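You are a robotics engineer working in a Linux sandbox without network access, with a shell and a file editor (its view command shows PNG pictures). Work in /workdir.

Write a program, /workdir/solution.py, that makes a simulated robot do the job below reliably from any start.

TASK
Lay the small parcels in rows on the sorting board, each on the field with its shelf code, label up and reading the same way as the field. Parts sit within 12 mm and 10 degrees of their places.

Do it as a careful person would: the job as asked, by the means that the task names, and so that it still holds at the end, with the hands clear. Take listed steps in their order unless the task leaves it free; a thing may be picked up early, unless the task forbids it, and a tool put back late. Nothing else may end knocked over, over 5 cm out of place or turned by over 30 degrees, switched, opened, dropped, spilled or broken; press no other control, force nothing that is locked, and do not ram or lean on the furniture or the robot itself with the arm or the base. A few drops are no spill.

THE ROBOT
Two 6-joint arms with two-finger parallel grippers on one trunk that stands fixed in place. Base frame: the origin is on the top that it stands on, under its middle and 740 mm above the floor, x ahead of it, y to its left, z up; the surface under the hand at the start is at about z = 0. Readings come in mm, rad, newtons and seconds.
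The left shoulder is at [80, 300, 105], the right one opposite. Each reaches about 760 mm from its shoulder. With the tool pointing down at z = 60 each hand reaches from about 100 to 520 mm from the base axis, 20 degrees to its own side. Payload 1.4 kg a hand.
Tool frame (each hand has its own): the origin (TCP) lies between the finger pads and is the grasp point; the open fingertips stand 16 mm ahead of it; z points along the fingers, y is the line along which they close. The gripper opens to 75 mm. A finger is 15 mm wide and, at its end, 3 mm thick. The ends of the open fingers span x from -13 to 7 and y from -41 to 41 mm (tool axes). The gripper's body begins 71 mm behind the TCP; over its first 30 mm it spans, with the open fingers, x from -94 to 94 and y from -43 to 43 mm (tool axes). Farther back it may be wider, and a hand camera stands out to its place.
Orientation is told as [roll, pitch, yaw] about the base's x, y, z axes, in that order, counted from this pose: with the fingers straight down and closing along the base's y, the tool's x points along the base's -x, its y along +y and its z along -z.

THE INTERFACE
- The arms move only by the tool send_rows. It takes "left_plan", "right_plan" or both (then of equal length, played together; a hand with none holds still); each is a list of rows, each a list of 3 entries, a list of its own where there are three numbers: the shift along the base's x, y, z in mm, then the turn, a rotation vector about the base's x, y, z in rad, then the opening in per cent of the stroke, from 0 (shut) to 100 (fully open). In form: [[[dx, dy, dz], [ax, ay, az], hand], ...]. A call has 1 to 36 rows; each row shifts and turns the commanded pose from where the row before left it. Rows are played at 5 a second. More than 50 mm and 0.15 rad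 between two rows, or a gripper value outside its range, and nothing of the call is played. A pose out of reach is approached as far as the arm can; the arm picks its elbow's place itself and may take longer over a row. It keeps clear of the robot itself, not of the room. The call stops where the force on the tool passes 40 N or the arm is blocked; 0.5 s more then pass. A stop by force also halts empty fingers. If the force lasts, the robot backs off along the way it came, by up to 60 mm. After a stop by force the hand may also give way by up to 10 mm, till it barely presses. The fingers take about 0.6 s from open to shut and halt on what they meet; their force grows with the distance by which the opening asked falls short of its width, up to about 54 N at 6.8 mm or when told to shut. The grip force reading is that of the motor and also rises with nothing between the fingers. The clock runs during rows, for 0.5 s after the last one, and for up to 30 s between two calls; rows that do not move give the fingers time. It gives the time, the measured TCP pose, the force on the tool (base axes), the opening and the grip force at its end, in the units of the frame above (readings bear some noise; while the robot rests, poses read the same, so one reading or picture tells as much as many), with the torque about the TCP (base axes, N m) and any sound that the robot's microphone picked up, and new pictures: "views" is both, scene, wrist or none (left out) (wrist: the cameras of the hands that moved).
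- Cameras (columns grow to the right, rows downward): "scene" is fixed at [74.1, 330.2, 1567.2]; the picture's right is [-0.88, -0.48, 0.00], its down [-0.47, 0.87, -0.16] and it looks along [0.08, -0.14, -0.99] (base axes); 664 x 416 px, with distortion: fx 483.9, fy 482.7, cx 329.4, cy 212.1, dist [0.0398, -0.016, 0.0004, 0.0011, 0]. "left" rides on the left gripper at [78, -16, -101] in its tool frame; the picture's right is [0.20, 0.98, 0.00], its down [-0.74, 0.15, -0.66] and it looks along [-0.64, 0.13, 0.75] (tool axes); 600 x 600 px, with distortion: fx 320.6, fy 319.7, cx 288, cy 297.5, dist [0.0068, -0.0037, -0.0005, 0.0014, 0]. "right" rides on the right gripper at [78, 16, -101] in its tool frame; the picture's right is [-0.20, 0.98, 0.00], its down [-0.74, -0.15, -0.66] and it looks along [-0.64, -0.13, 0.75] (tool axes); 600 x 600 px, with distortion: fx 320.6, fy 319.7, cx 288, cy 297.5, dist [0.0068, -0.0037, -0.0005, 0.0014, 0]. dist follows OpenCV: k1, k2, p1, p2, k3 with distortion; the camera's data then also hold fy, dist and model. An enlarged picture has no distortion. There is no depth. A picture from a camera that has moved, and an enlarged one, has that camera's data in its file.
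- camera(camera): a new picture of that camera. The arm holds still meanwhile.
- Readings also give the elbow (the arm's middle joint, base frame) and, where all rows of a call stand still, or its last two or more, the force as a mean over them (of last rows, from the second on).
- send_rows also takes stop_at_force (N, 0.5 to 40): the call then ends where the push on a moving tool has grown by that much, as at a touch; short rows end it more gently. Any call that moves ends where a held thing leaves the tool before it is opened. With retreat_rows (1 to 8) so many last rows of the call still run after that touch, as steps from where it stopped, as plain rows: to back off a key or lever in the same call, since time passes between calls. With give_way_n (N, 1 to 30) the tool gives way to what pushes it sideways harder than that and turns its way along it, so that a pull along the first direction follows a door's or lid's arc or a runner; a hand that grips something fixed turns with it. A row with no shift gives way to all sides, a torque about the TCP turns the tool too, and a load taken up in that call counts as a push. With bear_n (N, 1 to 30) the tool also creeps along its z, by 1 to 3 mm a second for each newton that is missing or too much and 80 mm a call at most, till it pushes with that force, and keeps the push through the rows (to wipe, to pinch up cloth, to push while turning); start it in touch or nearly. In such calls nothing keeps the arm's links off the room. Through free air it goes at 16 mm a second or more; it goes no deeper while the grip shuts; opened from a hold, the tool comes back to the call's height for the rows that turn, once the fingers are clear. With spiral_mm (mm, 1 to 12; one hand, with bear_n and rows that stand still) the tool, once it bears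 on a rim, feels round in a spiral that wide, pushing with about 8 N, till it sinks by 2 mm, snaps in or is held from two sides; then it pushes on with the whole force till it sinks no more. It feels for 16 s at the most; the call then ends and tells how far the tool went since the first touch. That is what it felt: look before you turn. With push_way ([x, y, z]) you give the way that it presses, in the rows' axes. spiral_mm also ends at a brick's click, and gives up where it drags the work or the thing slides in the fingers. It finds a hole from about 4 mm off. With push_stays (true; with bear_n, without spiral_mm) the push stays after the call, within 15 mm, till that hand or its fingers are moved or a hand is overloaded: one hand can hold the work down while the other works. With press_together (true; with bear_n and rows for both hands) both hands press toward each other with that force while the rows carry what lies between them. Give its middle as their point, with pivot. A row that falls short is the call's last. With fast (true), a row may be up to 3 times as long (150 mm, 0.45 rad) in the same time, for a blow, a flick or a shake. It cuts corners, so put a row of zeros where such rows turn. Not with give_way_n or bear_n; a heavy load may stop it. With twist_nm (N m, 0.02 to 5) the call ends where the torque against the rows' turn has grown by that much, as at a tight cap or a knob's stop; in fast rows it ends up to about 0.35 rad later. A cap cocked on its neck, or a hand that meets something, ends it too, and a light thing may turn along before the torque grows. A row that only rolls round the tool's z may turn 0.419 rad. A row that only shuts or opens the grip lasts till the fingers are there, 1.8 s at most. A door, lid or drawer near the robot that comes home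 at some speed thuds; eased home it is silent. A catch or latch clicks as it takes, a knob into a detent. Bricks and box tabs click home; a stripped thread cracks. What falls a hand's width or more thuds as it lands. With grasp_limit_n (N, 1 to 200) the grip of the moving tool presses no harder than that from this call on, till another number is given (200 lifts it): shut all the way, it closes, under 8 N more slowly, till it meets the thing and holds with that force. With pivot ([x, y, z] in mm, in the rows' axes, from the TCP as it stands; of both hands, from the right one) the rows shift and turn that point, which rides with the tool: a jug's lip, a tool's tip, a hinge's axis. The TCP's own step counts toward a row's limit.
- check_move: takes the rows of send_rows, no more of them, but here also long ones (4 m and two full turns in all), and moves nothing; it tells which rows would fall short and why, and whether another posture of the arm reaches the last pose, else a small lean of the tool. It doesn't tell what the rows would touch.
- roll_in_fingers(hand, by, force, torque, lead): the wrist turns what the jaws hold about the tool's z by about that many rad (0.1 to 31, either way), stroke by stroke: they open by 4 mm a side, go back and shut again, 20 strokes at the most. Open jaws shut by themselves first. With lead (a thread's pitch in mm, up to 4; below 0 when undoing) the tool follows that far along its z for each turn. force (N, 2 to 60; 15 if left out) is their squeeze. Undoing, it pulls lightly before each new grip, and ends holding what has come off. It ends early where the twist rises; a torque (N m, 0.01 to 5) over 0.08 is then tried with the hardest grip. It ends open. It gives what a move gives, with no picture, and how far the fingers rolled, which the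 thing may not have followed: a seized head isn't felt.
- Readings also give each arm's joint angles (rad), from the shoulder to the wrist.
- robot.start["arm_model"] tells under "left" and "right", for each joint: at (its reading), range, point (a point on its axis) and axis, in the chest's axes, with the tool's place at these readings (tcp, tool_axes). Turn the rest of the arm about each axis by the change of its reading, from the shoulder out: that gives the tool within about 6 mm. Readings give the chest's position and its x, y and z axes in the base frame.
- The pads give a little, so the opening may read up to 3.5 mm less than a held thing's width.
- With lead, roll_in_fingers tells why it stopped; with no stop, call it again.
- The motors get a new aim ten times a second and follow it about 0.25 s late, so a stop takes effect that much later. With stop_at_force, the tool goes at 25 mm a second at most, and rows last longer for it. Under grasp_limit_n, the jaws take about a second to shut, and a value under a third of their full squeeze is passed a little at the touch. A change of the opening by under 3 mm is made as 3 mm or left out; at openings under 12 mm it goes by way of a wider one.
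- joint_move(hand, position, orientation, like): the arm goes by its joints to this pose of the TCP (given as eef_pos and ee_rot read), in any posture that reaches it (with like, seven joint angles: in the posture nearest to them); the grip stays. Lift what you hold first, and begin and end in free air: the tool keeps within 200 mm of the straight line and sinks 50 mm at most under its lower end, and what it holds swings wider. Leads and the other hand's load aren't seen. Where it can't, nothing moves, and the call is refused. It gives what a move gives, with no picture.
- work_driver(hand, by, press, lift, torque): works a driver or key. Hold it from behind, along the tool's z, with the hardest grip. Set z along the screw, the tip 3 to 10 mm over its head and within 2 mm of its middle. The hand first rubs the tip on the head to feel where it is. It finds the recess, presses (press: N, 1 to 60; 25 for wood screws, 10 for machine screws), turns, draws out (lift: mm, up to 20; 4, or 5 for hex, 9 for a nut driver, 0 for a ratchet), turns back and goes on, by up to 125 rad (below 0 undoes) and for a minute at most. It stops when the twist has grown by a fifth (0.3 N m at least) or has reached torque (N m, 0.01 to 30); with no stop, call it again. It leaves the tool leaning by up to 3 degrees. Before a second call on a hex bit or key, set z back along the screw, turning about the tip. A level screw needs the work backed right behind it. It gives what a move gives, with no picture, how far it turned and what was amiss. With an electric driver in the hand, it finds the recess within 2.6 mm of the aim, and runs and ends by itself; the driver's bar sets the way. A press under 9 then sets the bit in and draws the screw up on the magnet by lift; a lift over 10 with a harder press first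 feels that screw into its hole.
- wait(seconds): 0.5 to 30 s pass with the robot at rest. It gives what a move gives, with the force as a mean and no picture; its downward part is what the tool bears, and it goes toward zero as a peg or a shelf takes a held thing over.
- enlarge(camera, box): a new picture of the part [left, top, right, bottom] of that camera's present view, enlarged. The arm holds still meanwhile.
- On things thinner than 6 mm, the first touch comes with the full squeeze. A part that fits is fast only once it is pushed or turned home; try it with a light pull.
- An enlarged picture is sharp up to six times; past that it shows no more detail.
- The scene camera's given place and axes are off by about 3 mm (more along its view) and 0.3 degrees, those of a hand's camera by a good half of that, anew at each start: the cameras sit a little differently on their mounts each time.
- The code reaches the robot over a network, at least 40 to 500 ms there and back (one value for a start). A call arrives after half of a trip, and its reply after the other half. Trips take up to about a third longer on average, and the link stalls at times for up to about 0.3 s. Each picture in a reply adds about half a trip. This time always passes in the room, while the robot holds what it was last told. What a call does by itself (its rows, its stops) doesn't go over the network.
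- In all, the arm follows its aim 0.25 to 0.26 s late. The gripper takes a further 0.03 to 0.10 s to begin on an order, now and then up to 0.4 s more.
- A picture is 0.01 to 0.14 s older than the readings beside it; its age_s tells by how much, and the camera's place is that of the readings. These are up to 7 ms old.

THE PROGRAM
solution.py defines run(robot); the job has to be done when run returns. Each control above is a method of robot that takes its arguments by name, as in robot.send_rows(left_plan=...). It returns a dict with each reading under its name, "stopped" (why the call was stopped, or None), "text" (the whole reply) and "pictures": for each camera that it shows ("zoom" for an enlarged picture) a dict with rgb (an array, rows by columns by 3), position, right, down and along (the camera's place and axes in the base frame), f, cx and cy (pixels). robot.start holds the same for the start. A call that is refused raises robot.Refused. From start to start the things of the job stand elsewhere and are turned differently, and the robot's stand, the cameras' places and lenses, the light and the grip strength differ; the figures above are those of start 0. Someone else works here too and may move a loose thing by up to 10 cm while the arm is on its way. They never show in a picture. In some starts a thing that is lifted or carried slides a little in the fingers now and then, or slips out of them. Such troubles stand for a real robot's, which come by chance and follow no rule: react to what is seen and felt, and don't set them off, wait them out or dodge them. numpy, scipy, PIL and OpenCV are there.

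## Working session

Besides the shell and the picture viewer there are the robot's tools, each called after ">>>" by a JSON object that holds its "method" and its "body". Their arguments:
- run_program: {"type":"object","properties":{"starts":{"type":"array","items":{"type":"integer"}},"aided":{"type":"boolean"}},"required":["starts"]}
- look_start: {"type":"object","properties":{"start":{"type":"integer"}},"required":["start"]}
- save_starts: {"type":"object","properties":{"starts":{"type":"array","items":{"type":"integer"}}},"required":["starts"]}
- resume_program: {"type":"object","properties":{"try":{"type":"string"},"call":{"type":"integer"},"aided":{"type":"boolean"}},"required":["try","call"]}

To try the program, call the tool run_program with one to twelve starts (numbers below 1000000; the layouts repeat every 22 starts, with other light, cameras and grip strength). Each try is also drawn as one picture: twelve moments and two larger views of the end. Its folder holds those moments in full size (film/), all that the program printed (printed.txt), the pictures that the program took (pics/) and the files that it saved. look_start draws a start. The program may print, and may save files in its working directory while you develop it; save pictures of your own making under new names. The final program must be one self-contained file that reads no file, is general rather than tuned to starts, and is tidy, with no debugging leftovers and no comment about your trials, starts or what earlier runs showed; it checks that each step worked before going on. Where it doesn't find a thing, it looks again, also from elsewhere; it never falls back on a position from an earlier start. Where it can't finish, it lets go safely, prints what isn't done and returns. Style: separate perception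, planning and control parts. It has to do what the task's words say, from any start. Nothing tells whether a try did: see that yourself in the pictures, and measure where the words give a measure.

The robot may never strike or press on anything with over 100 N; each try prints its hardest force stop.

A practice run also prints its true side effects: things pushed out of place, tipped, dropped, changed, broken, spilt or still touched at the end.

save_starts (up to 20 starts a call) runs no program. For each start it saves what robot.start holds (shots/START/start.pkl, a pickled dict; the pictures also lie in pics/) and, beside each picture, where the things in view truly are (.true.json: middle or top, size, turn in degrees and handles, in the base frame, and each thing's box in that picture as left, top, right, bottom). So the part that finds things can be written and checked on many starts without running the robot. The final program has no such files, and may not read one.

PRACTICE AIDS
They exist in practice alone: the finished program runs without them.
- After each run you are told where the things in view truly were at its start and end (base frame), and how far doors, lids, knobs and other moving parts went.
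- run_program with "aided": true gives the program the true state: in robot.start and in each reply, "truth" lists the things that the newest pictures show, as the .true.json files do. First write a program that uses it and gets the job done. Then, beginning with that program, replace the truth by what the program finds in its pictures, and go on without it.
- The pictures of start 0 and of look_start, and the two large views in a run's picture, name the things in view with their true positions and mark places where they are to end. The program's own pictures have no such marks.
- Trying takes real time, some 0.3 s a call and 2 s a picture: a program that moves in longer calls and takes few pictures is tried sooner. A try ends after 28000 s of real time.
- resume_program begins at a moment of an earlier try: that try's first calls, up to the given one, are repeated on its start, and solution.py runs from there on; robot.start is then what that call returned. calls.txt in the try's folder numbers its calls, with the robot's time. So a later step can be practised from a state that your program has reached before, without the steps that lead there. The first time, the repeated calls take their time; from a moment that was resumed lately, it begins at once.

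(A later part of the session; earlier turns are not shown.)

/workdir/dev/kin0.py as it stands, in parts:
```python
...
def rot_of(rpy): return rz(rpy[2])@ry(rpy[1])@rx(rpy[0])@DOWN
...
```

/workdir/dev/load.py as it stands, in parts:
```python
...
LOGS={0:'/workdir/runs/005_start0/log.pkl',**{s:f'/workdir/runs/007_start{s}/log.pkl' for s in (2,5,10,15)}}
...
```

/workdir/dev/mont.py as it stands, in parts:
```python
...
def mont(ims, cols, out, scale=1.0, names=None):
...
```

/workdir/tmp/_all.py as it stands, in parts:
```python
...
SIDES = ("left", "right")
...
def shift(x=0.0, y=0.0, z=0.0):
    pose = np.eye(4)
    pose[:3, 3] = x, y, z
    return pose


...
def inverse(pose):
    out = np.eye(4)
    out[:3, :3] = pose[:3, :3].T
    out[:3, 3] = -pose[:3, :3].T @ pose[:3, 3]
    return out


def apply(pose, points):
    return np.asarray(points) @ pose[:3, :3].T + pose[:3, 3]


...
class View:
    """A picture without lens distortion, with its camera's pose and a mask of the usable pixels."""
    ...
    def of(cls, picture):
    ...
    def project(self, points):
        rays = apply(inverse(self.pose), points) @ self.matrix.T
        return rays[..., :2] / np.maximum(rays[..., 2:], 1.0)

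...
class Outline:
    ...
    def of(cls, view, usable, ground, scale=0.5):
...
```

```bash
cd /workdir; cat src/25_reading.py src/30_labels.py src/35_outlines.py
```

```text
# ======================================================================================
# Perception: reading codes
# ======================================================================================

# Pen paths of the characters in a box 10 wide and 20 high, y downward, as written and as printed.
WRITTEN = {
    "0": [(5, 0), (1, 3), (0, 10), (1, 17), (5, 20), (9, 17), (10, 10), (9, 3), (5, 0)],
    "1": [(5, 0), (5, 20)],
    "2": [(0, 4), (2, 1), (5, 0), (8, 2), (9, 6), (5, 13), (0, 20), (10, 20)],
    "3": [(0, 2), (4, 0), (8, 2), (8, 6), (3, 9), (8, 11), (10, 15), (7, 19), (3, 20), (0, 18)],
    "4": [(10, 13), (0, 13), (7.5, 0), (7.5, 20)],
    "5": [(9, 0), (2, 0), (1, 8.5), (5, 7.5), (9, 10), (10, 15), (7, 19), (3, 20), (0, 18)],
    "6": [(8, 0), (4, 2), (1, 8), (0, 14), (2, 19), (5, 20), (9, 18), (10, 13), (6, 10), (3, 11), (1, 13)],
    "7": [(0, 0), (10, 0), (4, 20)],
    "8": [(5, 0), (1, 2), (1, 6), (5, 9.5), (9, 13), (9, 18), (5, 20), (1, 18), (1, 13), (5, 9.5),
          (9, 6), (9, 2), (5, 0)],
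    "9": [(9, 7), (5, 10), (1, 8), (0, 4), (4, 0), (8, 1), (10, 5), (8, 14), (5, 20)],
    "-": [(1, 11), (9, 11)],
}
PRINTED = {
    "0": [(3, 0), (0, 2), (0, 18), (3, 20), (7, 20), (10, 18), (10, 2), (7, 0), (3, 0)],
    "1": [(0, 3), (8, 0), (8, 20), (10, 20), (10, 0)],
    "2": [(0, 5), (0, 2), (3, 0), (7, 0), (10, 2), (10, 6), (1, 16), (0, 20), (10, 20)],
    "3": [(0, 4), (0, 2), (3, 0), (7, 0), (10, 2), (10, 6), (5, 9), (10, 12), (10, 18), (7, 20), (3, 20),
          (0, 18), (0, 15)],
    "4": [(10, 15), (0, 15), (4, 0), (8, 0), (8, 20)],
    "5": [(9, 0), (0, 0), (0, 9), (4, 7), (8, 7), (10, 9), (10, 18), (7, 20), (3, 20), (0, 18), (0, 15)],
    "6": [(10, 3), (7, 0), (3, 0), (0, 2), (0, 18), (3, 20), (7, 20), (10, 18), (10, 11), (7, 9), (0, 9.5)],
    "7": [(0, 0), (10, 0), (10, 3), (4, 13), (3, 20)],
    "8": [(3, 0), (0, 2), (0, 6), (5, 9), (10, 12), (10, 18), (7, 20), (3, 20), (0, 18), (0, 12), (5, 9),
          (10, 6), (10, 2), (7, 0), (3, 0)],
    "9": [(0, 17), (3, 20), (7, 20), (10, 18), (10, 2), (7, 0), (3, 0), (0, 2), (0, 9), (3, 11), (10, 10.5)],
}
READ_PITCH = 0.5
DIRECTIONS = 8


def stroke_maps(ink):
    """For each direction, how much every pixel looks like part of a pen stroke running that way."""
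    maps = []
    along, across = np.meshgrid(np.arange(-8, 9), np.arange(-8, 9))
    for angle in np.arange(DIRECTIONS) * np.pi / DIRECTIONS:
        u = along * np.cos(angle) + across * np.sin(angle)
        v = across * np.cos(angle) - along * np.sin(angle)
        core = np.exp(-u * u / 12.0 - v * v / 2.0)
        flank = np.exp(-u * u / 12.0 - (np.abs(v) - 4) ** 2 / 2.0)
        maps.append(cv2.filter2D(ink, -1, (core / core.sum() - flank / flank.sum()).astype(np.float32)))
    maps = np.array(maps)
    maps = np.where(maps > 0.7 * maps.max(0), maps, 0)
    return np.array([cv2.dilate(np.minimum(m / 0.45, 1.0), disc(1)) for m in maps]) - 0.5


def glyph_scores(maps, character, height):
    """The best fit of a character of this height for each place of its middle."""
    pad = int(height)
    padded = np.pad(maps, ((0, 0), (pad, pad), (pad, pad)), constant_values=-0.5)
    rows, columns = maps.shape[1:]
    best = np.full((rows, columns), -1e3, np.float32)
    widths = (0.45,) if character in "1-" else (0.36, 0.45, 0.55)
    for width, slant in itertools.product(widths, (-0.06, 0.04, 0.14)):
        path = (np.array(WRITTEN[character], float) - (5, 10)) * (width * height / 10, height / 20)
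        path[:, 0] -= slant * path[:, 1]
        total = np.zeros((rows, columns), np.float32)
        for start, end in zip(path[:-1], path[1:]):
            length = np.linalg.norm(end - start)
            count = int(np.ceil(length / 4))
            direction = int(round(np.arctan2(*(end - start)[::-1]) / np.pi * DIRECTIONS)) % DIRECTIONS
            for part in (np.arange(count) + 0.5) / count:
                x, y = np.round(start + part * (end - start)).astype(int) + pad
                total += padded[direction, y:y + rows, x:x + columns] * np.float32(length / count)
        best = np.maximum(best, total)
    return best * READ_PITCH


def code_scores(ink, codes, heights):
    """For each code, how many mm of pen stroke it explains when written across the image."""
    maps = stroke_maps(ink)
    scores = dict.fromkeys(codes, -1e3)
    for height in np.array(heights) / READ_PITCH:
        slack = np.ones((2 * int(0.08 * height) + 1, 1), np.uint8)
        glyphs = {c: cv2.dilate(glyph_scores(maps, c, height), slack) for c in set("".join(codes))}
        for code in codes:
            total = glyphs[code[0]]
            for before, character in zip(code, code[1:]):
                room = sum(0.1 if c == "1" else 0.2 for c in (before, character)) * height
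                reach = np.full_like(total, -1e3)
                for step in range(int(room), min(int(room + 0.45 * height), total.shape[1])):
                    reach[:, step:] = np.maximum(reach[:, step:], total[:, :-step])
                total = reach + glyphs[character]
            scores[code] = max(scores[code], float(total.max()))
    return scores


def ink_of(rgb, reach):
    """Darkness from 0 to 1 against the paper found within so many pixels."""
    grey = rgb.astype(np.float32).mean(-1)
    paper = blur(cv2.dilate(blur(grey, 1.5), disc(reach)), reach / 2)
    dark = 1 - grey / np.maximum(paper, 1.0)
    return np.clip(dark / max(np.percentile(dark, 98), 0.3), 0, 1).astype(np.float32)


def read_label(rgb, codes):
    """Scores of the codes for the handwriting on a label taken as upright."""
    return code_scores(ink_of(rgb, 9)[:int(0.55 * len(rgb))], codes, (14.5, 16.5, 18.5, 21.0))


def printed_digits(view, pose):
    """For each tall character printed at this place, from left to right, its likeness to the ten digits."""
    sheet = Sheet.covering(pose, 46, 23, 0.25)
    ink = ink_of(view.sample(sheet.points())[0], 24)
    stats = cv2.connectedComponentsWithStats(morph(ink > 0.55, cv2.MORPH_ERODE, 3).astype(np.uint8))[2]
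    forms = []
    for path in PRINTED.values():
        form = np.zeros((100, 50), np.uint8)
        cv2.polylines(form, [np.round(np.array(path) * (3, 4.2) + (10, 8)).astype(np.int32)], False, 1, 17)
        forms.append(blur(form, 2).ravel())
    digits = []
    for x, y, width, height, _ in sorted(stats[1:].tolist()):
        if height * sheet.pitch > 12:
            crop = ink[max(y - 3, 0):y + height + 3, max(x - 3, 0):x + width + 3]
            digits.append(np.corrcoef(cv2.resize(crop, (50, 100)).ravel(), forms)[0, 1:])
    return digits


def read_row(view, poses):
    """The codes of a row of fields, which share a shelf number, and how well they read."""
    strips = [printed_digits(view, pose) for pose in poses]
    if len({len(strip) for strip in strips}) > 1 or len(strips[0]) < 2 or len(strips) > 10:
        return [], 0.0
    strips = np.nan_to_num(np.array(strips))
    shelf = strips[:, :-1].mean(0)
    index, places = linear_sum_assignment(-strips[:, -1])
    codes = ["".join(map(str, shelf.argmax(1))) + f"-{place}" for place in places]
    return codes, float(shelf.max(1).mean() + strips[index, -1, places].mean())


# ======================================================================================
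# Perception: labels
# ======================================================================================

LABEL_SHARE = 0.82


def paperness(rgb):
    """Log brightness that is high only for white."""
    return log_colour(rgb.min(-1))


def paper_edge(view, frame, length, paper):
    """Offset, slope and clearness of the paper's edge that runs roughly along the frame's x."""
    sheet = Sheet.covering(frame @ shift(y=-3), length, 18, 0.25)
    rgb, seen = view.sample(sheet.points())
    if seen.mean() < 0.8:
        return 0.0, 0.0, 0.0
    off = cv2.GaussianBlur(log_colour(rgb), (0, 0), 3, sigmaY=1.0) - paper
    white = np.exp(-(np.abs(off).max(-1) + np.ptp(off, axis=-1)) ** 2 / 0.4 ** 2)
    columns, rows = np.arange(0, sheet.shape[1], 3), np.arange(sheet.shape[0])
    slopes = np.linspace(-0.06, 0.06, 25)
    where = np.round(rows[:, None] - slopes[:, None, None] * (columns - columns.mean())).astype(int)
    profiles = white[np.clip(where, 0, rows[-1]), columns].mean(-1)
    rises = blur(np.gradient(profiles, axis=1), 1.0) / sheet.pitch
    best = rises.max(1).argmax()
    outermost = np.argmax(profiles[best] > 0.78 * profiles[best].max())
    first = max(outermost - 6, 0)
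    row = first + rises[best, first:outermost + 3].argmax()
    return sheet.local((0, row))[1] - 3, slopes[best], rises[best, row]


def sharpen_label(view, pose, size):
    """Fits a rough label rectangle to the paper's edges. Returns its pose, size and weakest edge."""
    inside = log_colour(view.sample(Sheet.covering(pose, *(size - 4), 1.0).points())[0]).reshape(-1, 3)
    paper = np.median(inside[inside.sum(1) >= np.median(inside.sum(1))], 0)
    for _ in range(2):
        halves, lengths = np.tile(size[::-1], 2) / 2, np.tile(size, 2) - 4
        offsets, slopes, strengths = np.transpose([
            paper_edge(view, pose @ turn("z", k * np.pi / 2) @ shift(y=halves[k]), lengths[k], paper) for k in range(4)])
        top, left, bottom, right = halves + offsets
        pose = pose @ level((right - left) / 2, (top - bottom) / 2, 0, np.average(slopes, weights=lengths ** 2))
        size = np.maximum([left + right, top + bottom], 12.0)
    return pose, size, strengths.min()


def find_labels(view, sheet, usable=None):
    """Poses and sizes of the white, printed rectangles in the sheet's plane; which end is up is open."""
    rgb, seen = view.sample(sheet.points().astype(np.float32), usable=usable)
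    if not seen.any():
        return []
    paper = paperness(blur(rgb, 0.6)) * seen
    closed = cv2.morphologyEx(paper, cv2.MORPH_CLOSE, disc(1))
    inked = cv2.morphologyEx(paper, cv2.MORPH_BLACKHAT, disc(3 / sheet.pitch)) > 0.35
    rough = []
    for threshold in np.arange(np.percentile(paper[seen], 40), paper.max(), 0.035):
        white = morph(closed > threshold, cv2.MORPH_OPEN, 1).astype(np.uint8)
        for contour in cv2.findContours(white, cv2.RETR_CCOMP, cv2.CHAIN_APPROX_SIMPLE)[0]:
            area = cv2.contourArea(contour) * sheet.pitch ** 2
            if not 1300 < area < 6500:
                continue
            pose, size = sheet.frame_of(cv2.minAreaRect(contour))
            if not (28 < size[0] < 58 and 56 < size[1] < 112 and area > 0.75 * size.prod()):
                continue
            inside = Sheet.covering(pose, *(size - 5), 1.0).points()
            if 0.06 < sheet.sample(inked.astype(np.float32), inside).mean() < 0.4:
                rough.append((area / size.prod(), pose, size))
    labels = []
    for _, pose, size in sorted(rough, key=lambda item: -item[0]):
        if all(gap(pose, other)[0] > 25 for other, _ in labels):
            pose, size, strength = sharpen_label(view, pose, size)
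            if strength > 0.04 and 1.45 < size[1] / size[0] < 2.6:
                labels.append((pose, size))
    return labels


def label_scores(view, pose, size, codes):
    """Turns the label's pose upright by what reads best, and gives the scores of the codes."""
    readings = []
    for upright in (pose, pose @ turn("z", np.pi)):
        rgb, _ = view.sample(Sheet.covering(upright, *(size - 1), READ_PITCH).points())
        readings.append((upright, read_label(rgb, codes)))
    return max(readings, key=lambda reading: max(reading[1].values()))


# ======================================================================================
# Perception: outlines of parcels that show no label
# ======================================================================================

EDGE_RADIUS = 4.0


@dataclass(eq=False)
class Outline:
    """A view's evidence for things: +1 where something covers the ground, -1 where it is bare."""
    view: View
    evidence: np.ndarray

    @classmethod
    def of(cls, view, usable, ground, scale=0.5):
        matrix = np.diag([scale, scale, 1.0]) @ view.matrix
        matrix[:2, 2] += (scale - 1) / 2
        rgb = cv2.resize(view.rgb, None, fx=scale, fy=scale, interpolation=cv2.INTER_AREA)
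        usable = cv2.resize(usable, rgb.shape[1::-1], interpolation=cv2.INTER_NEAREST)
        small = View(rgb, view.pose, matrix, usable)
        pixels = np.stack(np.meshgrid(np.arange(rgb.shape[1]), np.arange(rgb.shape[0])), -1)
        points = small.on_plane(pixels, BOARD_TOP / 2)
        known = (MAP_SHEET.sample(ground.known.astype(np.float32), points) > 0.99) & (usable > 0)
        if known.sum() < 500:
            return cls(small, np.zeros(known.shape, np.float32))
        on_board = MAP_SHEET.sample(ground.height, points) > BOARD_TOP / 2
        expected, colour = MAP_SHEET.sample(ground.colour, points), log_colour(blur(rgb, 0.7))
        source = np.dstack([hue(expected), np.ones(known.shape)])
        bare, inputs, outputs = known, source[known][::7], hue(colour)[known][::7]
        mixing = np.vstack([np.eye(2), np.median(outputs - inputs[:, :2], 0)])
        for width in (0.2, 0.1, 0.07, 0.07):
            trust = 1 / (1 + (np.linalg.norm(outputs - inputs @ mixing, axis=1) / width) ** 4)
            weighted = inputs * trust[:, None]
            anchor = 0.002 * trust.sum() * np.diag([1.0, 1.0, 0.0])
            mixing = np.linalg.solve(weighted.T @ inputs + anchor, weighted.T @ outputs + anchor[:, :2])
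        tint = (source @ mixing).astype(np.float32)
        green = np.maximum(tint[..., 0] - np.percentile(tint[..., 0][known], 3), 0)
        off_green = cls._beyond(hue(colour)[..., 0], tint[..., 0]) / (0.07 + 0.35 * green)
        off_hue = np.hypot(off_green, cls._beyond(hue(colour)[..., 1], tint[..., 1]) / (0.1 + 0.15 * green))
        bare = known & (off_hue < 0.7)
        light = expected.mean(-1) + masked_blur(colour.mean(-1) - expected.mean(-1), bare, 25)
        off_light = cls._beyond(colour.mean(-1), light.astype(np.float32))
        strange = np.maximum(off_hue, np.where(off_light > 0, off_light / 0.22, -off_light / np.where(on_board, 0.3, 1.2)))
        sure = np.where(on_board, 0.6, np.clip(green / 0.25, 0.2, 1.0))
        evidence = np.clip(2 * (strange - 1), -1, 1)
        return cls(small, (np.where(evidence < 0, evidence * sure, evidence) * known).astype(np.float32))

    @staticmethod
    def _beyond(value, expected):
        return value - np.clip(value, cv2.erode(expected, disc(1)), cv2.dilate(expected, disc(1)))

    def less(self, boxes, margin=2.0):
        return Outline(self.view, self.evidence * self.view.without(boxes, margin))

    def contour(self, box):
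        """The outline in the picture of a box with rounded edges, or None if it isn't ahead."""
        corners = box.corners(-EDGE_RADIUS)
        depth = apply(inverse(self.view.pose), corners)[:, 2]
        if depth.min() < 25:
            return None
        angles = np.arange(8) * np.pi / 4
        ring = np.stack([np.cos(angles), np.sin(angles)], 1) * EDGE_RADIUS * self.view.matrix[0, 0]
        pixels = (self.view.project(corners)[:, None] + ring / depth[:, None, None]).reshape(-1, 2)
        return cv2.convexHull(pixels.astype(np.float32))[:, 0]

    def scorer(self):
        """A function that sums the evidence, in square mm, within a box's outline."""
        sums = np.cumsum(blur(self.evidence, 0.8), 1)
        steps = ((np.arange(24) + 0.5) / 24).astype(np.float32)[None, :, None]

        def score(box):
            contour = self.contour(box)
            if contour is None:
                return 0.0
            sides = np.roll(contour, -1, 0) - contour
            where = contour[:, None] + steps * sides[:, None]
            along = cv2.remap(sums, where[..., 0] - 0.5, where[..., 1], cv2.INTER_LINEAR, borderMode=cv2.BORDER_REPLICATE)
            pitch = apply(inverse(self.view.pose), box.pose[:3, 3])[2] / self.view.matrix[0, 0]
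            return float(along.mean(1) @ sides[:, 1] * pitch ** 2)

        return score


def fit_box(outlines, guess):
    """The level box near the guess whose outline fits the evidence best, and its share of support."""
    scorers = [outline.scorer() for outline in outlines]
    usual, spread = np.array([45.0, 98.0, 50.0]), np.array([10.0, 16.0, 8.0])

    def box_of(v):
        return Box(level(v[0], v[1], v[5], v[2] / 60), np.maximum(v[3:], 20.0))

    def cost(v):
        size = v[3:]
        return 12 * np.sum(((size - usual) / spread) ** 2) - sum(score(box_of(v)) for score in scorers)

    values = np.r_[guess.pose[:2, 3], 60 * yaw_of(guess.pose), guess.size]
    for step in (8.0, 3.0):
        simplex = values + np.vstack([np.zeros(6), step * np.eye(6)])
        values = minimize(cost, values, method="Nelder-Mead",
                          options=dict(initial_simplex=simplex, xatol=0.2, fatol=1.0, maxfev=500)).x
    box = box_of(values)
    if box.size[0] > box.size[1]:
        box = Box(box.pose @ turn("z", np.pi / 2), box.size[[1, 0, 2]])
    return box, np.mean([score(box) for score in scorers]) / box.size[:2].prod()


def find_boxes(outline, ground):
    """Boxes for the parcel-sized things that the evidence shows on the table."""
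    boxes = []
    for _ in range(14):
        evidence = outline.less(boxes, 4.0).evidence
        pitch = outline.view.eye[2] / outline.view.matrix[0, 0]
        heat = blur(evidence, 16 / pitch)
        peak = np.unravel_index(heat.argmax(), heat.shape)[::-1]
        if heat.max() < 0.2:
            break
        x, y, _ = outline.view.on_plane(peak, 35.0)
        rest = Outline(outline.view, evidence)
        score = rest.scorer()
        guesses = [Box(level(x, y, 50, yaw) @ shift(y=along), np.array([42.0, 98.0, 50.0]))
                   for yaw in np.arange(12) * np.pi / 12 for along in (-24, -12, 0, 12, 24)]
        box, support = fit_box([rest], max(guesses, key=score))
        if support > 0.3 and 26 < box.size[0] < 70 and 40 < box.size[1] < 135:
            boxes.append(box)
        else:
            blank = np.ones(evidence.shape, np.uint8)
            cv2.circle(blank, tuple(map(int, peak)), int(25 / pitch), 0, -1)
            outline = Outline(outline.view, outline.evidence * blank)
    return boxes
```

```bash
cd /workdir; cat dev/load.py dev/kin0.py dev/t_loc.py dev/exp2.py dev/mont.py
```

```text
import glob, pickle, sys, time
src=''.join(open(f).read() for f in sorted(glob.glob('/workdir/src/*.py')))
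open('/workdir/tmp/_all.py','w').write(src)
sys.path.insert(0,'/workdir/tmp'); sys.path.insert(0,'/workdir/dev')
from _all import *
from mont import mont
LOGS={0:'/workdir/runs/005_start0/log.pkl',**{s:f'/workdir/runs/007_start{s}/log.pkl' for s in (2,5,10,15)}}
def survey(st):
    log=pickle.load(open(LOGS[st],'rb'))
    ov=[View.of(r['pictures']['scene']) for t,r in log if t=='scene'][0]
    tiles=[View.of(r['pictures']['zoom']) for t,r in log if t=='zoom']
    import json
    tr=[t for t in json.load(open(f'/workdir/shots/{st}/pics/000_scene.true.json'))['things'] if 'parcel' in t['name']]
    return log,ov,overhead_view(ov,tiles,SURVEY_SHEET),tr
import numpy as np
from scipy.spatial.transform import Rotation as Rot
DOWN=np.diag([-1.,1.,-1.])
def rx(a): c,s=np.cos(a),np.sin(a); return np.array([[1,0,0],[0,c,-s],[0,s,c]])
def ry(a): c,s=np.cos(a),np.sin(a); return np.array([[c,0,s],[0,1,0],[-s,0,c]])
def rz(a): c,s=np.cos(a),np.sin(a); return np.array([[c,-s,0],[s,c,0],[0,0,1]])
def rot_of(rpy): return rz(rpy[2])@ry(rpy[1])@rx(rpy[0])@DOWN
def rpy_of(R): return Rot.from_matrix(R@DOWN).as_euler('xyz')
L1,L2,L3,OFF=264.1,252.2,73.9,-0.2399
TW=np.array([44.0,0,166.4])
def base(side): return np.array([60.,300. if side=='left' else -300.,105.])
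def fk(side,q):
    a,s,e,w,b,c=q
    r=20+L1*np.sin(s)+L2*np.sin(s+e+OFF)+L3*np.sin(s+e+w)
    z=L1*np.cos(s)+L2*np.cos(s+e+OFF)+L3*np.cos(s+e+w)
    R=rz(a)@ry(s+e+w-np.pi)@rx(b)@rz(c)@DOWN
    return base(side)+np.array([r*np.cos(a),r*np.sin(a),z])+R@TW,R
def q_of(side,j):
    m=1 if side=='left' else -1
    return np.array([-m*j[0],j[1],j[3],j[4],m*(j[5]-np.pi/2),m*j[6]])
def ik(side,p,R):
    W=p-R@TW-base(side)
    a=np.arctan2(W[1],W[0])
    M=rz(-a)@R@DOWN
    b=-np.arcsin(M[1,2]); pt=np.arctan2(M[0,2],M[2,2]); c=np.arctan2(M[1,0],M[1,1])
    t=pt+np.pi
    r=np.hypot(W[0],W[1])-20-L3*np.sin(t); z=W[2]-L3*np.cos(t)
    d2=r*r+z*z
    k=(d2-L1*L1-L2*L2)/(2*L1*L2)
    if abs(k)>1: return None
    g=np.arccos(k)
    s=np.arctan2(r,z)-np.arctan2(L2*np.sin(g),L1+L2*np.cos(g))
    e=g-OFF
    return np.array([a,s,e,t-s-e,b,c])
LO=np.array([-2.58,-1.53,0.035,-1.535,-1.535,-2.059]); HI=np.array([2.58,2.05,3.05,1.535,1.535,2.059])
def ok(q,m=0.05): return q is not None and np.all(q>LO+m) and np.all(q<HI-m)
class Arm:
    def __init__(s,robot,side):
        s.robot,s.side=robot,side
        s.last=robot.start
        s.p,s.R=s.read(); s.grip=100
    def read(s,r=None):
        r=r or s.last
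        return np.array(r[s.side+'_eef_pos'],float),rot_of(r[s.side+'_ee_rot'])
    def rows(s,poses,grip=None):
        if grip is not None: s.grip=grip
        rows=[]
        for p,R in poses:
            d=p-s.p; v=Rot.from_matrix(R@s.R.T).as_rotvec()
            n=int(max(1,np.ceil(np.linalg.norm(d)/45),np.ceil(np.linalg.norm(v)/0.14)))
            rows+=[[list(map(float,d/n)),list(map(float,v/n)),float(s.grip)]]*n
            s.p,s.R=p,R
        return rows
    def send(s,rows,views=None,**k):
        for i in range(0,len(rows),36):
            kk=dict(k)
            if views and i+36>=len(rows): kk['views']=views
            s.last=s.robot.send_rows(**{s.side+'_plan':rows[i:i+36]},**kk)
            if s.last['stopped']: print('STOP',s.last['stopped']); break
        return s.last
    def line(s,p,R=None,grip=None,hold=0,**k):
        R=s.R if R is None else R
        s.p,s.R=s.read()
        rows=s.rows([(np.array(p,float),R)],grip)+[[[0,0,0],[0,0,0],float(s.grip)]]*hold
        return s.send(rows,**k)
    def joint(s,p,R,hold=0,**k):
        s.p,s.R=s.read()
        q0=ik(s.side,s.p,s.R); q1=ik(s.side,np.array(p,float),R)
        if not ok(q1,0.0):
            print('unreachable',p,q1); return None
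        n=int(np.ceil(max(np.abs(q1-q0).max()/0.11,1)))
        rows=s.rows([fk(s.side,q0+(q1-q0)*(i+1)/n) for i in range(n)])+[[[0,0,0],[0,0,0],float(s.grip)]]*hold
        return s.send(rows,**k)
    def report(s,tag=''):
        p,R=s.read()
        print(tag,s.side,'t',s.last['time_s'],'cmd',s.p.round(1),'err',(p-s.p).round(1),'rot',np.degrees(Rot.from_matrix(R@s.R.T).as_rotvec()).round(2),'F',s.last[s.side+'_wrist_force'],'w',s.last[s.side+'_gripper_width'],s.last[s.side+'_grip_force'])
import sys; sys.path.insert(0,'/workdir/dev')
from load import *
from kin0 import rot_of,q_of
CODES=[f'{a}-{b}' for a in (8,11) for b in range(1,7)]
ims=[]
for st in (0,2,5,10,15):
    log,ov,top,tr=survey(st); b=find_board(top)
    sh=Sheet(shift(z=42)@SURVEY_SHEET.pose,SURVEY_SHEET.shape,.75)
    L=find_labels(top,sh); out={}
    for p,s in L:
        k=np.argmin([np.linalg.norm(np.array(t['centre'][:2])-p[:2,3]) for t in tr]); t=tr[k]
        out[k]=(s*(top.eye[2]-t['size'][2])/(top.eye[2]-42)/t['size'][:2]).round(2).tolist()
    print([out[k] for k in sorted(out)])
    boxes=[Box(p,np.r_[s/.82,42]) for p,s in L]
    t0=time.time(); g=Ground(top,b,boxes); print(st,'ground',round(time.time()-t0,2),g.table.corners()[1::2,:2].round(0).tolist())
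    for tag,r in log:
        if tag not in SIDES: continue
        v=View.of(r['pictures'][tag])
        tool=shift(*r[tag+'_eef_pos']); tool[:3,:3]=rot_of(r[tag+'_ee_rot'])
        dark=morph(blur(v.rgb.max(-1),1)<62,cv2.MORPH_DILATE,4); dark[:220]=0; dark[440:]=1
        us=v.without(boxes+[b.rail],4)&~dark
        c=v.on_plane([300,180],0)
        t0=time.time(); pat=g.pattern(c)
        # recentre pattern frame at the tool so that rotations are about it
        off=apply(inverse(TABLE_FRAME),tool[:3,3]*[1,1,0]); pat.points=pat.points-off.astype(np.float32); P=TABLE_FRAME@shift(*off)
        pose,ag,area,info=pat.fit(v,us,P,P,np.array([20,20,10,.1,.1,.1]),(5,3,1.5),8)
        true=P@inverse(pose)@tool
        d=difference(tool,true); dt=to_step(inverse(tool)@true)
        print(tag[0],np.round(r[tag+'_eef_pos']),'yaw',round(r[tag+'_ee_rot'][2],1),'ag %.2f area %d'%(ag,area/100),'d',d[:3].round(1),np.degrees(d[3:]).round(1),'tool',dt[:3].round(1),np.degrees(dt[3:]).round(1),'t %.2f'%(time.time()-t0))

import pickle, time
def tiles(v, G, res):
    # cover the projected region with zoom boxes
    uv=v.project(G.reshape(-1,3)); h,w=v.rgb.shape[:2]
    uv=uv[(uv[:,0]>=0)&(uv[:,0]<w)&(uv[:,1]>=0)&(uv[:,1]<h)]
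    zoom=min(6,v.c[2]/v.f[0]/res)
    tw,th=w/zoom,h/zoom
    out=[]
    y0,y1=uv[:,1].min(),uv[:,1].max()
    ny=int(np.ceil((y1-y0)/(th-6)))
    for i in range(ny):
        a,b=y0+(y1-y0)*i/ny,y0+(y1-y0)*(i+1)/ny
        s=uv[(uv[:,1]>=a-2)&(uv[:,1]<=b+2),0]
        nx=int(np.ceil((s.max()-s.min())/(tw-6)))
        for j in range(nx):
            cx=s.min()+(s.max()-s.min())*(j+.5)/nx; cy=(a+b)/2
            l=np.clip(cx-tw/2,0,w-tw); t=np.clip(cy-th/2,0,h-th)
            out.append([float(l),float(t),float(l+tw),float(t+th)])
    return out
def run(robot):
    t0=time.time()
    L,Rr=Arm(robot,'left'),Arm(robot,'right')
    log=[]
    def keep(tag,r): log.append((tag,r))
    truth=[t for t in robot.start['truth'] if 'parcel' in t['name']]
    keep('start',robot.start)
    plans={}
    for A,m in ((L,1),(Rr,-1)):
        q0=ik(A.side,A.p,A.R); q1=np.array([m*2.0,-0.1,1.65,1.4,0,0])
        n=20
        plans[A.side+'_plan']=A.rows([fk(A.side,q0+(q1-q0)*(i+1)/n) for i in range(n)])
    n=max(len(p) for p in plans.values())
    for p in plans.values(): p+=[[[0,0,0],[0,0,0],100]]*(n-len(p))
    r=robot.send_rows(**plans,views='scene'); L.last=Rr.last=r; L.report(); Rr.report(); print(r['stopped'])
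    keep('scene',r)
    yc=(max(t['centre'][1] for t in truth)+min(t['centre'][1] for t in truth))/2
    v=View(r['pictures']['scene'])
    for box in tiles(v,grid(-20,520,yc-640,yc+640,0,10.),0.75):
        keep('zoom',robot.enlarge(camera='scene',box=box))
    print('survey',len(log),time.time()-t0)
    for A,ks in ((L,(7,4,2)),(Rr,(3,8,11))):
        for k in ks:
            t=truth[k]; c=np.array(t['centre'],float)
            d=c-base(A.side); az=np.arctan2(d[1],d[0]); r=np.clip(np.hypot(d[0],d[1]),200,420)
            yaw=np.radians(t['yaw']+90); yaw=az+(yaw-az+np.pi/2)%np.pi-np.pi/2
            p=base(A.side)+[r*np.cos(az),r*np.sin(az),10]
            if A.joint(p,rz(yaw)@DOWN,views='wrist'): A.report('view'); keep(A.side,A.last)
        m=1 if A is L else -1
        for p,yaw in (([240,m*120,110],0),([380,m*120,110],0)):
            if A.joint(p,rz(yaw)@DOWN,views='wrist'): A.report('view'); keep(A.side,A.last)
        if A is L: A.joint([300,400,130],DOWN)
    print('all',time.time()-t0)
    pickle.dump(log,open('log.pkl','wb'))
import sys, cv2, numpy as np
def mont(ims, cols, out, scale=1.0, names=None):
    ims=[cv2.imread(i) if isinstance(i,str) else i for i in ims]
    ims=[cv2.cvtColor(i,cv2.COLOR_GRAY2BGR) if i.ndim==2 else i for i in ims]
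    if scale!=1: ims=[cv2.resize(i,None,fx=scale,fy=scale,interpolation=cv2.INTER_AREA) for i in ims]
    h=max(i.shape[0] for i in ims); w=max(i.shape[1] for i in ims)
    rows=(len(ims)+cols-1)//cols
    M=np.zeros((rows*h,cols*w,3),np.uint8)
    for k,i in enumerate(ims):
        y,x=k//cols*h,k%cols*w
        M[y:y+i.shape[0],x:x+i.shape[1]]=i
        if names: cv2.putText(M,str(names[k]),(x+3,y+14),0,0.45,(0,255,255),1)
    cv2.imwrite(out,M)
if __name__=='__main__':
    import os
    mont(sys.argv[4:],int(sys.argv[2]),sys.argv[1],float(sys.argv[3]),[os.path.basename(x)[:-4] for x in sys.argv[4:]])
```

View /workdir/start0/pics/000_scene.png

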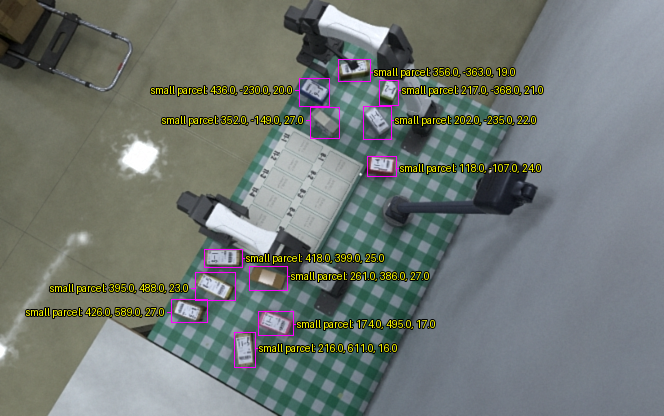

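```bash
cd /workdir; ls runs/007_start10 runs/007_start10/pics; cat runs/007_start10/calls.txt | head -30; cat dev/t_box.py; python3 -c "
import pickle
s=pickle.load(open('shots/0/start.pkl','rb'))
print(s.keys()); print(s['text'][:1500]); print({k:(v if k!='rgb' else v.shape) for k,v in s['pictures']['left'].items()})"
```

```text
runs/007_start10:
calls.txt
film
film.png
log.pkl
pics
printed.txt
solution.py

runs/007_start10/pics:
000_left.json
000_left.png
000_right.json
000_right.png
000_scene.json
000_scene.png
001_scene.json
001_scene.png
002_zoom.json
002_zoom.png
003_zoom.json
003_zoom.png
004_zoom.json
004_zoom.png
005_zoom.json
005_zoom.png
006_zoom.json
006_zoom.png
007_zoom.json
007_zoom.png
008_zoom.json
008_zoom.png
009_zoom.json
009_zoom.png
010_zoom.json
010_zoom.png
011_left.json
011_left.png
013_left.json
013_left.png
014_left.json
014_left.png
016_left.json
016_left.png
017_left.json
017_left.png
020_right.json
020_right.png
021_right.json
021_right.png
023_right.json
023_right.png
024_right.json
024_right.png
1 4.6 s send_rows
2 4.8 s enlarge
3 5.0 s enlarge
4 5.2 s enlarge
5 5.4 s enlarge
6 5.6 s enlarge
7 5.8 s enlarge
8 6.0 s enlarge
9 6.2 s enlarge
10 6.4 s enlarge
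11 13.1 s send_rows
12 17.4 s send_rows
13 20.9 s send_rows
14 23.2 s send_rows
15 25.1 s send_rows
16 27.4 s send_rows
17 31.1 s send_rows
18 33.2 s send_rows
19 37.1 s send_rows
20 39.0 s send_rows
import sys; sys.path.insert(0,'/workdir/dev')
from load import *
from kin0 import rot_of,q_of
ims=[];wr=[]
for st in (0,2,5,10,15):
    log,ov,top,tr=survey(st); b=find_board(top)
    sh=Sheet(shift(z=42)@SURVEY_SHEET.pose,SURVEY_SHEET.shape,.75)
    L=find_labels(top,sh); out={}
    for p,s in L:
        k=np.argmin([np.linalg.norm(np.array(t['centre'][:2])-p[:2,3]) for t in tr]); t=tr[k]
        out[k]=(s*(top.eye[2]-t['size'][2])/(top.eye[2]-42)/t['size'][:2]).round(2).tolist()
    print([out[k] for k in sorted(out)])
    boxes=[Box(p,np.r_[s/.81,42]) for p,s in L]
    g=Ground(top,b,boxes)
    robot=[Box(level(60,y,330,0),np.array([110,200,330.])) for y in (300,-300)]+[Box(level(0,0,700,0),np.array([120,120,700.]))]
    t0=time.time(); o=Outline.of(top,top.without(robot,0),g); t1=time.time()
    B=find_boxes(o.less(boxes,4),g); print(st,round(t1-t0,2),round(time.time()-t1,2))
    im=cv2.cvtColor((o.evidence*127+128).astype(np.uint8),cv2.COLOR_GRAY2BGR)
    for x in B:
        cv2.polylines(im,[o.contour(x).astype(np.int32)],True,(0,0,255)); print('   ',x.pose[:3,3].round(1),round(np.degrees(yaw_of(x.pose))),x.size.round(1))
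    print('   true',[(t['centre'],t['size']) for t in tr if t['tilt']])
    ims.append(im)
    for tag,r in log:
        if tag not in SIDES or st==0: continue
        v=View.of(r['pictures'][tag])
        tool=shift(*r[tag+'_eef_pos'])
        near=[x for x in B if np.linalg.norm(x.pose[:2,3]-tool[:2,3])<90]
        if not near: continue
        dark=morph(blur(v.rgb.max(-1),1)<62,cv2.MORPH_DILATE,4); dark[:220]=0; dark[440:]=1
        us=v.without(boxes+B+[b.rail],4)&~dark
        pat=g.pattern(v.on_plane([300,180],0))
        off=apply(inverse(TABLE_FRAME),tool[:3,3]*[1,1,0]); pat.points=pat.points-off.astype(np.float32); P=TABLE_FRAME@shift(*off)
        pose,ag,area,info=pat.fit(v,us,P,P,np.array([20,20,10,.1,.1,.1]),(5,3,1.5),8)
        v.pose=P@inverse(pose)@v.pose
        ow=Outline.of(v,v.without([b.rail],3)&~dark,g)
        x,sup=fit_box([o.less(boxes,3),ow.less(boxes,3)],near[0])
        print('   2view',round(ag,2),x.pose[:3,3].round(1),round(np.degrees(yaw_of(x.pose))),x.size.round(1),round(sup,2))
        im=cv2.cvtColor((ow.evidence*127+128).astype(np.uint8),cv2.COLOR_GRAY2BGR); im2=ow.view.rgb[...,::-1].copy()
        for i in (im,im2): cv2.polylines(i,[ow.contour(x).astype(np.int32)],True,(0,0,255))
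        wr+=[im[:230],im2[:230]]
mont(ims[1:],2,'tmp/a.png',0.6); mont(wr,4,'tmp/b.png')
dict_keys(['stopped', 'text', 'time_s', 'left_eef_pos', 'left_ee_rot', 'left_wrist_force', 'left_torque', 'left_gripper_width', 'left_grip_force', 'left_joint angles', 'left_elbow', 'right_eef_pos', 'right_ee_rot', 'right_wrist_force', 'right_torque', 'right_gripper_width', 'right_grip_force', 'right_joint angles', 'right_elbow', 'chest position', 'chest axes', 'pictures', 'arm_model'])
time_s: 0.0
left_eef_pos: [396.8, 296.9, 111.9]
left_ee_rot: [-0.005, 0.014, 0.0]
left_wrist_force: [0.8, -0.1, -0.1]
left_torque: [-0.02, -0.03, 0.01]
left_gripper_width: 74.9
left_grip_force: 0.0
left_joint angles: [0.007, 0.438, 0.0, 1.344, 1.374, 1.566, 0.007]
left_elbow: [191.9, 299.1, 344.1]
right_eef_pos: [398.0, -296.5, 122.7]
right_ee_rot: [0.005, 0.016, 0.002]
right_wrist_force: [0.2, -0.1, -0.1]
right_torque: [0.0, -0.02, -0.02]
right_gripper_width: 74.9
right_grip_force: 0.1
right_joint angles: [0.007, 0.449, 0.0, 1.286, 1.422, 1.566, 0.005]
right_elbow: [193.8, -299.0, 343.0]
chest position: [-0.2, 0.1, 105.0]
chest axes: [[1.0, 0.0, 0.0], [0.0, 1.0, 0.0], [0.0, 0.0, 1.0]]
{'position': array([320.1, 281.1, 214. ]), 'right': array([-0.2021,  0.9794, -0.0017]), 'down': array([0.7482, 0.1555, 0.6449]), 'along': array([ 0.6319,  0.1291, -0.7643]), 'f': 320.6, 'cx': 288.0, 'cy': 297.5, 'fy': 319.7, 'dist': array([ 0.0068, -0.0037, -0.0005,  0.0014,  0.    ]), 'model': 'radial', 'age_s': 0.023, 'rgb': (600, 600, 3)}
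```

```bash
cd /workdir; python3 - <<'E'
import sys; sys.path.insert(0,'dev')
from mont import mont
import glob,cv2,numpy as np
ims=[cv2.imread(f) for f in ('runs/007_start10/pics/016_left.png','runs/007_start10/pics/024_right.png')]
ims=[np.clip(255*(i/255.)**0.6,0,255).astype(np.uint8) for i in ims]
mont(ims,2,'tmp/a.png')
E
python3 -c "
import json
d=json.load(open('/workdir/shots/3/pics/000_scene.true.json')); print(d.keys()); print([t['name'] for t in d['things']]); print(d['things'][0])"; ls runs/00[2346]*/pics | head -80
```

```text
dict_keys(['time_s', 'things'])
['small parcel', 'small parcel', 'small parcel', 'small parcel', 'small parcel', 'small parcel', 'small parcel', 'small parcel', 'small parcel', 'small parcel', 'small parcel', 'small parcel', 'star plate']
{'name': 'small parcel', 'centre': [374.0, 405.0, 25.0], 'size': [52.0, 108.0, 50.0], 'yaw': -88.0, 'tilt': 0, 'foot_top_z': [0.0, 50.0], 'box': [312, 297, 342, 319]}
runs/002_start1/pics:
000_left.json
000_left.png
000_right.json
000_right.png
000_scene.json
000_scene.png

runs/003_start0/pics:
000_left.json
000_left.png
000_right.json
000_right.png
000_scene.json
000_scene.png
001_zoom.json
001_zoom.png
002_zoom.json
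002_zoom.png
003_zoom.json
003_zoom.png
004_zoom.json
004_zoom.png
005_zoom.json
005_zoom.png
006_zoom.json
006_zoom.png

runs/004_start0/pics:
000_left.json
000_left.png
000_right.json
000_right.png
000_scene.json
000_scene.png
010_scene.json
010_scene.png
011_zoom.json
011_zoom.png
012_zoom.json
012_zoom.png
013_zoom.json
013_zoom.png
014_zoom.json
014_zoom.png
015_zoom.json
015_zoom.png
016_zoom.json
016_zoom.png
017_left.json
017_left.png
019_left.json
019_left.png
020_left.json
020_left.png
021_left.json
021_left.png
022_left.json
022_left.png
024_left.json
024_left.png
025_left.json
025_left.png

runs/006_start0/pics:
044_right.json
044_right.png
045_zoom.json
045_zoom.png
048_zoom.json
048_zoom.png
050_left.json
050_left.png
051_zoom.json
051_zoom.png
052_left.json
052_left.png
054_zoom.json
054_zoom.png
```

View /workdir/tmp/a.png

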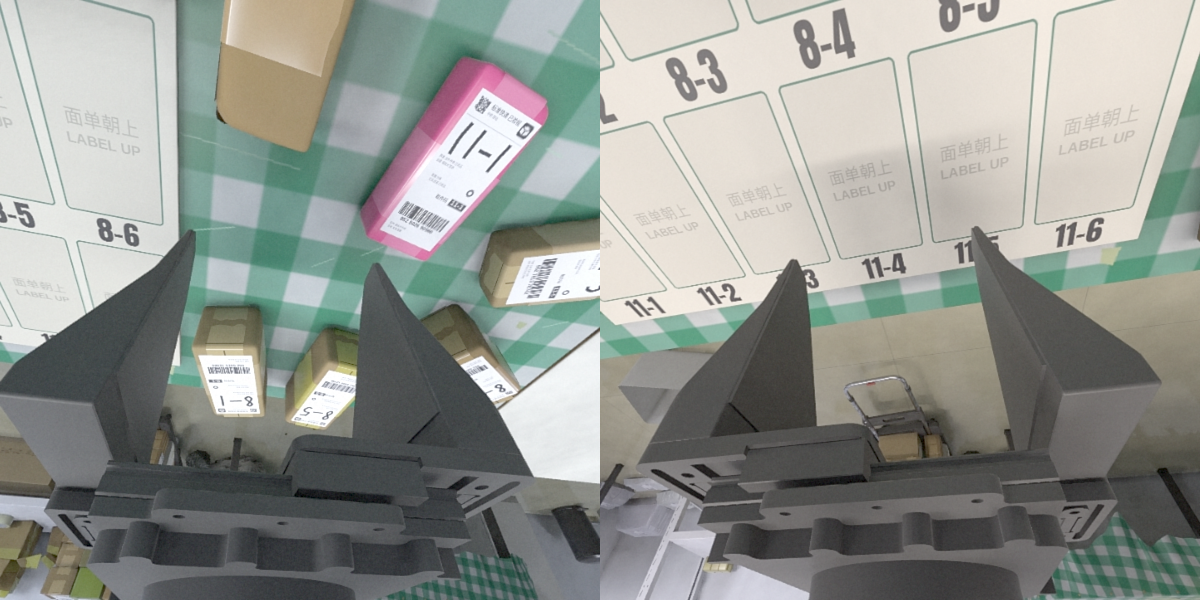

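```bash
cd /workdir; cat > tmp/t.py <<'E'
import sys; sys.path.insert(0,'/workdir/dev')
from load import *
from kin0 import rot_of
log=pickle.load(open(LOGS[10],'rb'))
ims=[]
for side in SIDES:
    r=[r for t,r in log if t==side][-1]
    v=View.of(r['pictures'][side]); tool=shift(*r[side+'_eef_pos']); tool[:3,:3]=rot_of(r[side+'_ee_rot'])
    print(np.round(inverse(tool)@v.pose,3))
    im=np.clip(255*(v.rgb[...,::-1]/255.)**0.6,0,255).astype(np.uint8)
    w=r[side+'_gripper_width']
    F=np.array([(7,0,16),(-13,0,16),(7,3,16),(-13,3,16),(10,0,-55),(8,27,-42),(-40,27,-50),(-75,0,-62),(-75,20,-66),(8,27,-66)],float)
    for m in (1,-1):
        P=(F+[0,w/2,0])*[1,m,1]
        px=v.project(apply(tool,P))
        cv2.polylines(im,[cv2.convexHull(px.astype(np.float32)).astype(np.int32)],True,(0,0,255))
        for k,p in enumerate(px): cv2.putText(im,str(k),tuple(p.astype(int)),0,0.4,(0,255,255))
    ims.append(im)
mont(ims,2,'tmp/a.png')
E
python3 tmp/t.py
```

```text
[[   0.203   -0.739   -0.642   77.534]
 [   0.979    0.154    0.133  -15.818]
 [   0.      -0.656    0.755 -101.571]
 [   0.       0.       0.       1.   ]]
[[  -0.203   -0.739   -0.642   77.917]
 [   0.979   -0.153   -0.134   16.645]
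 [   0.      -0.656    0.755 -100.626]
 [   0.       0.       0.       1.   ]]
```

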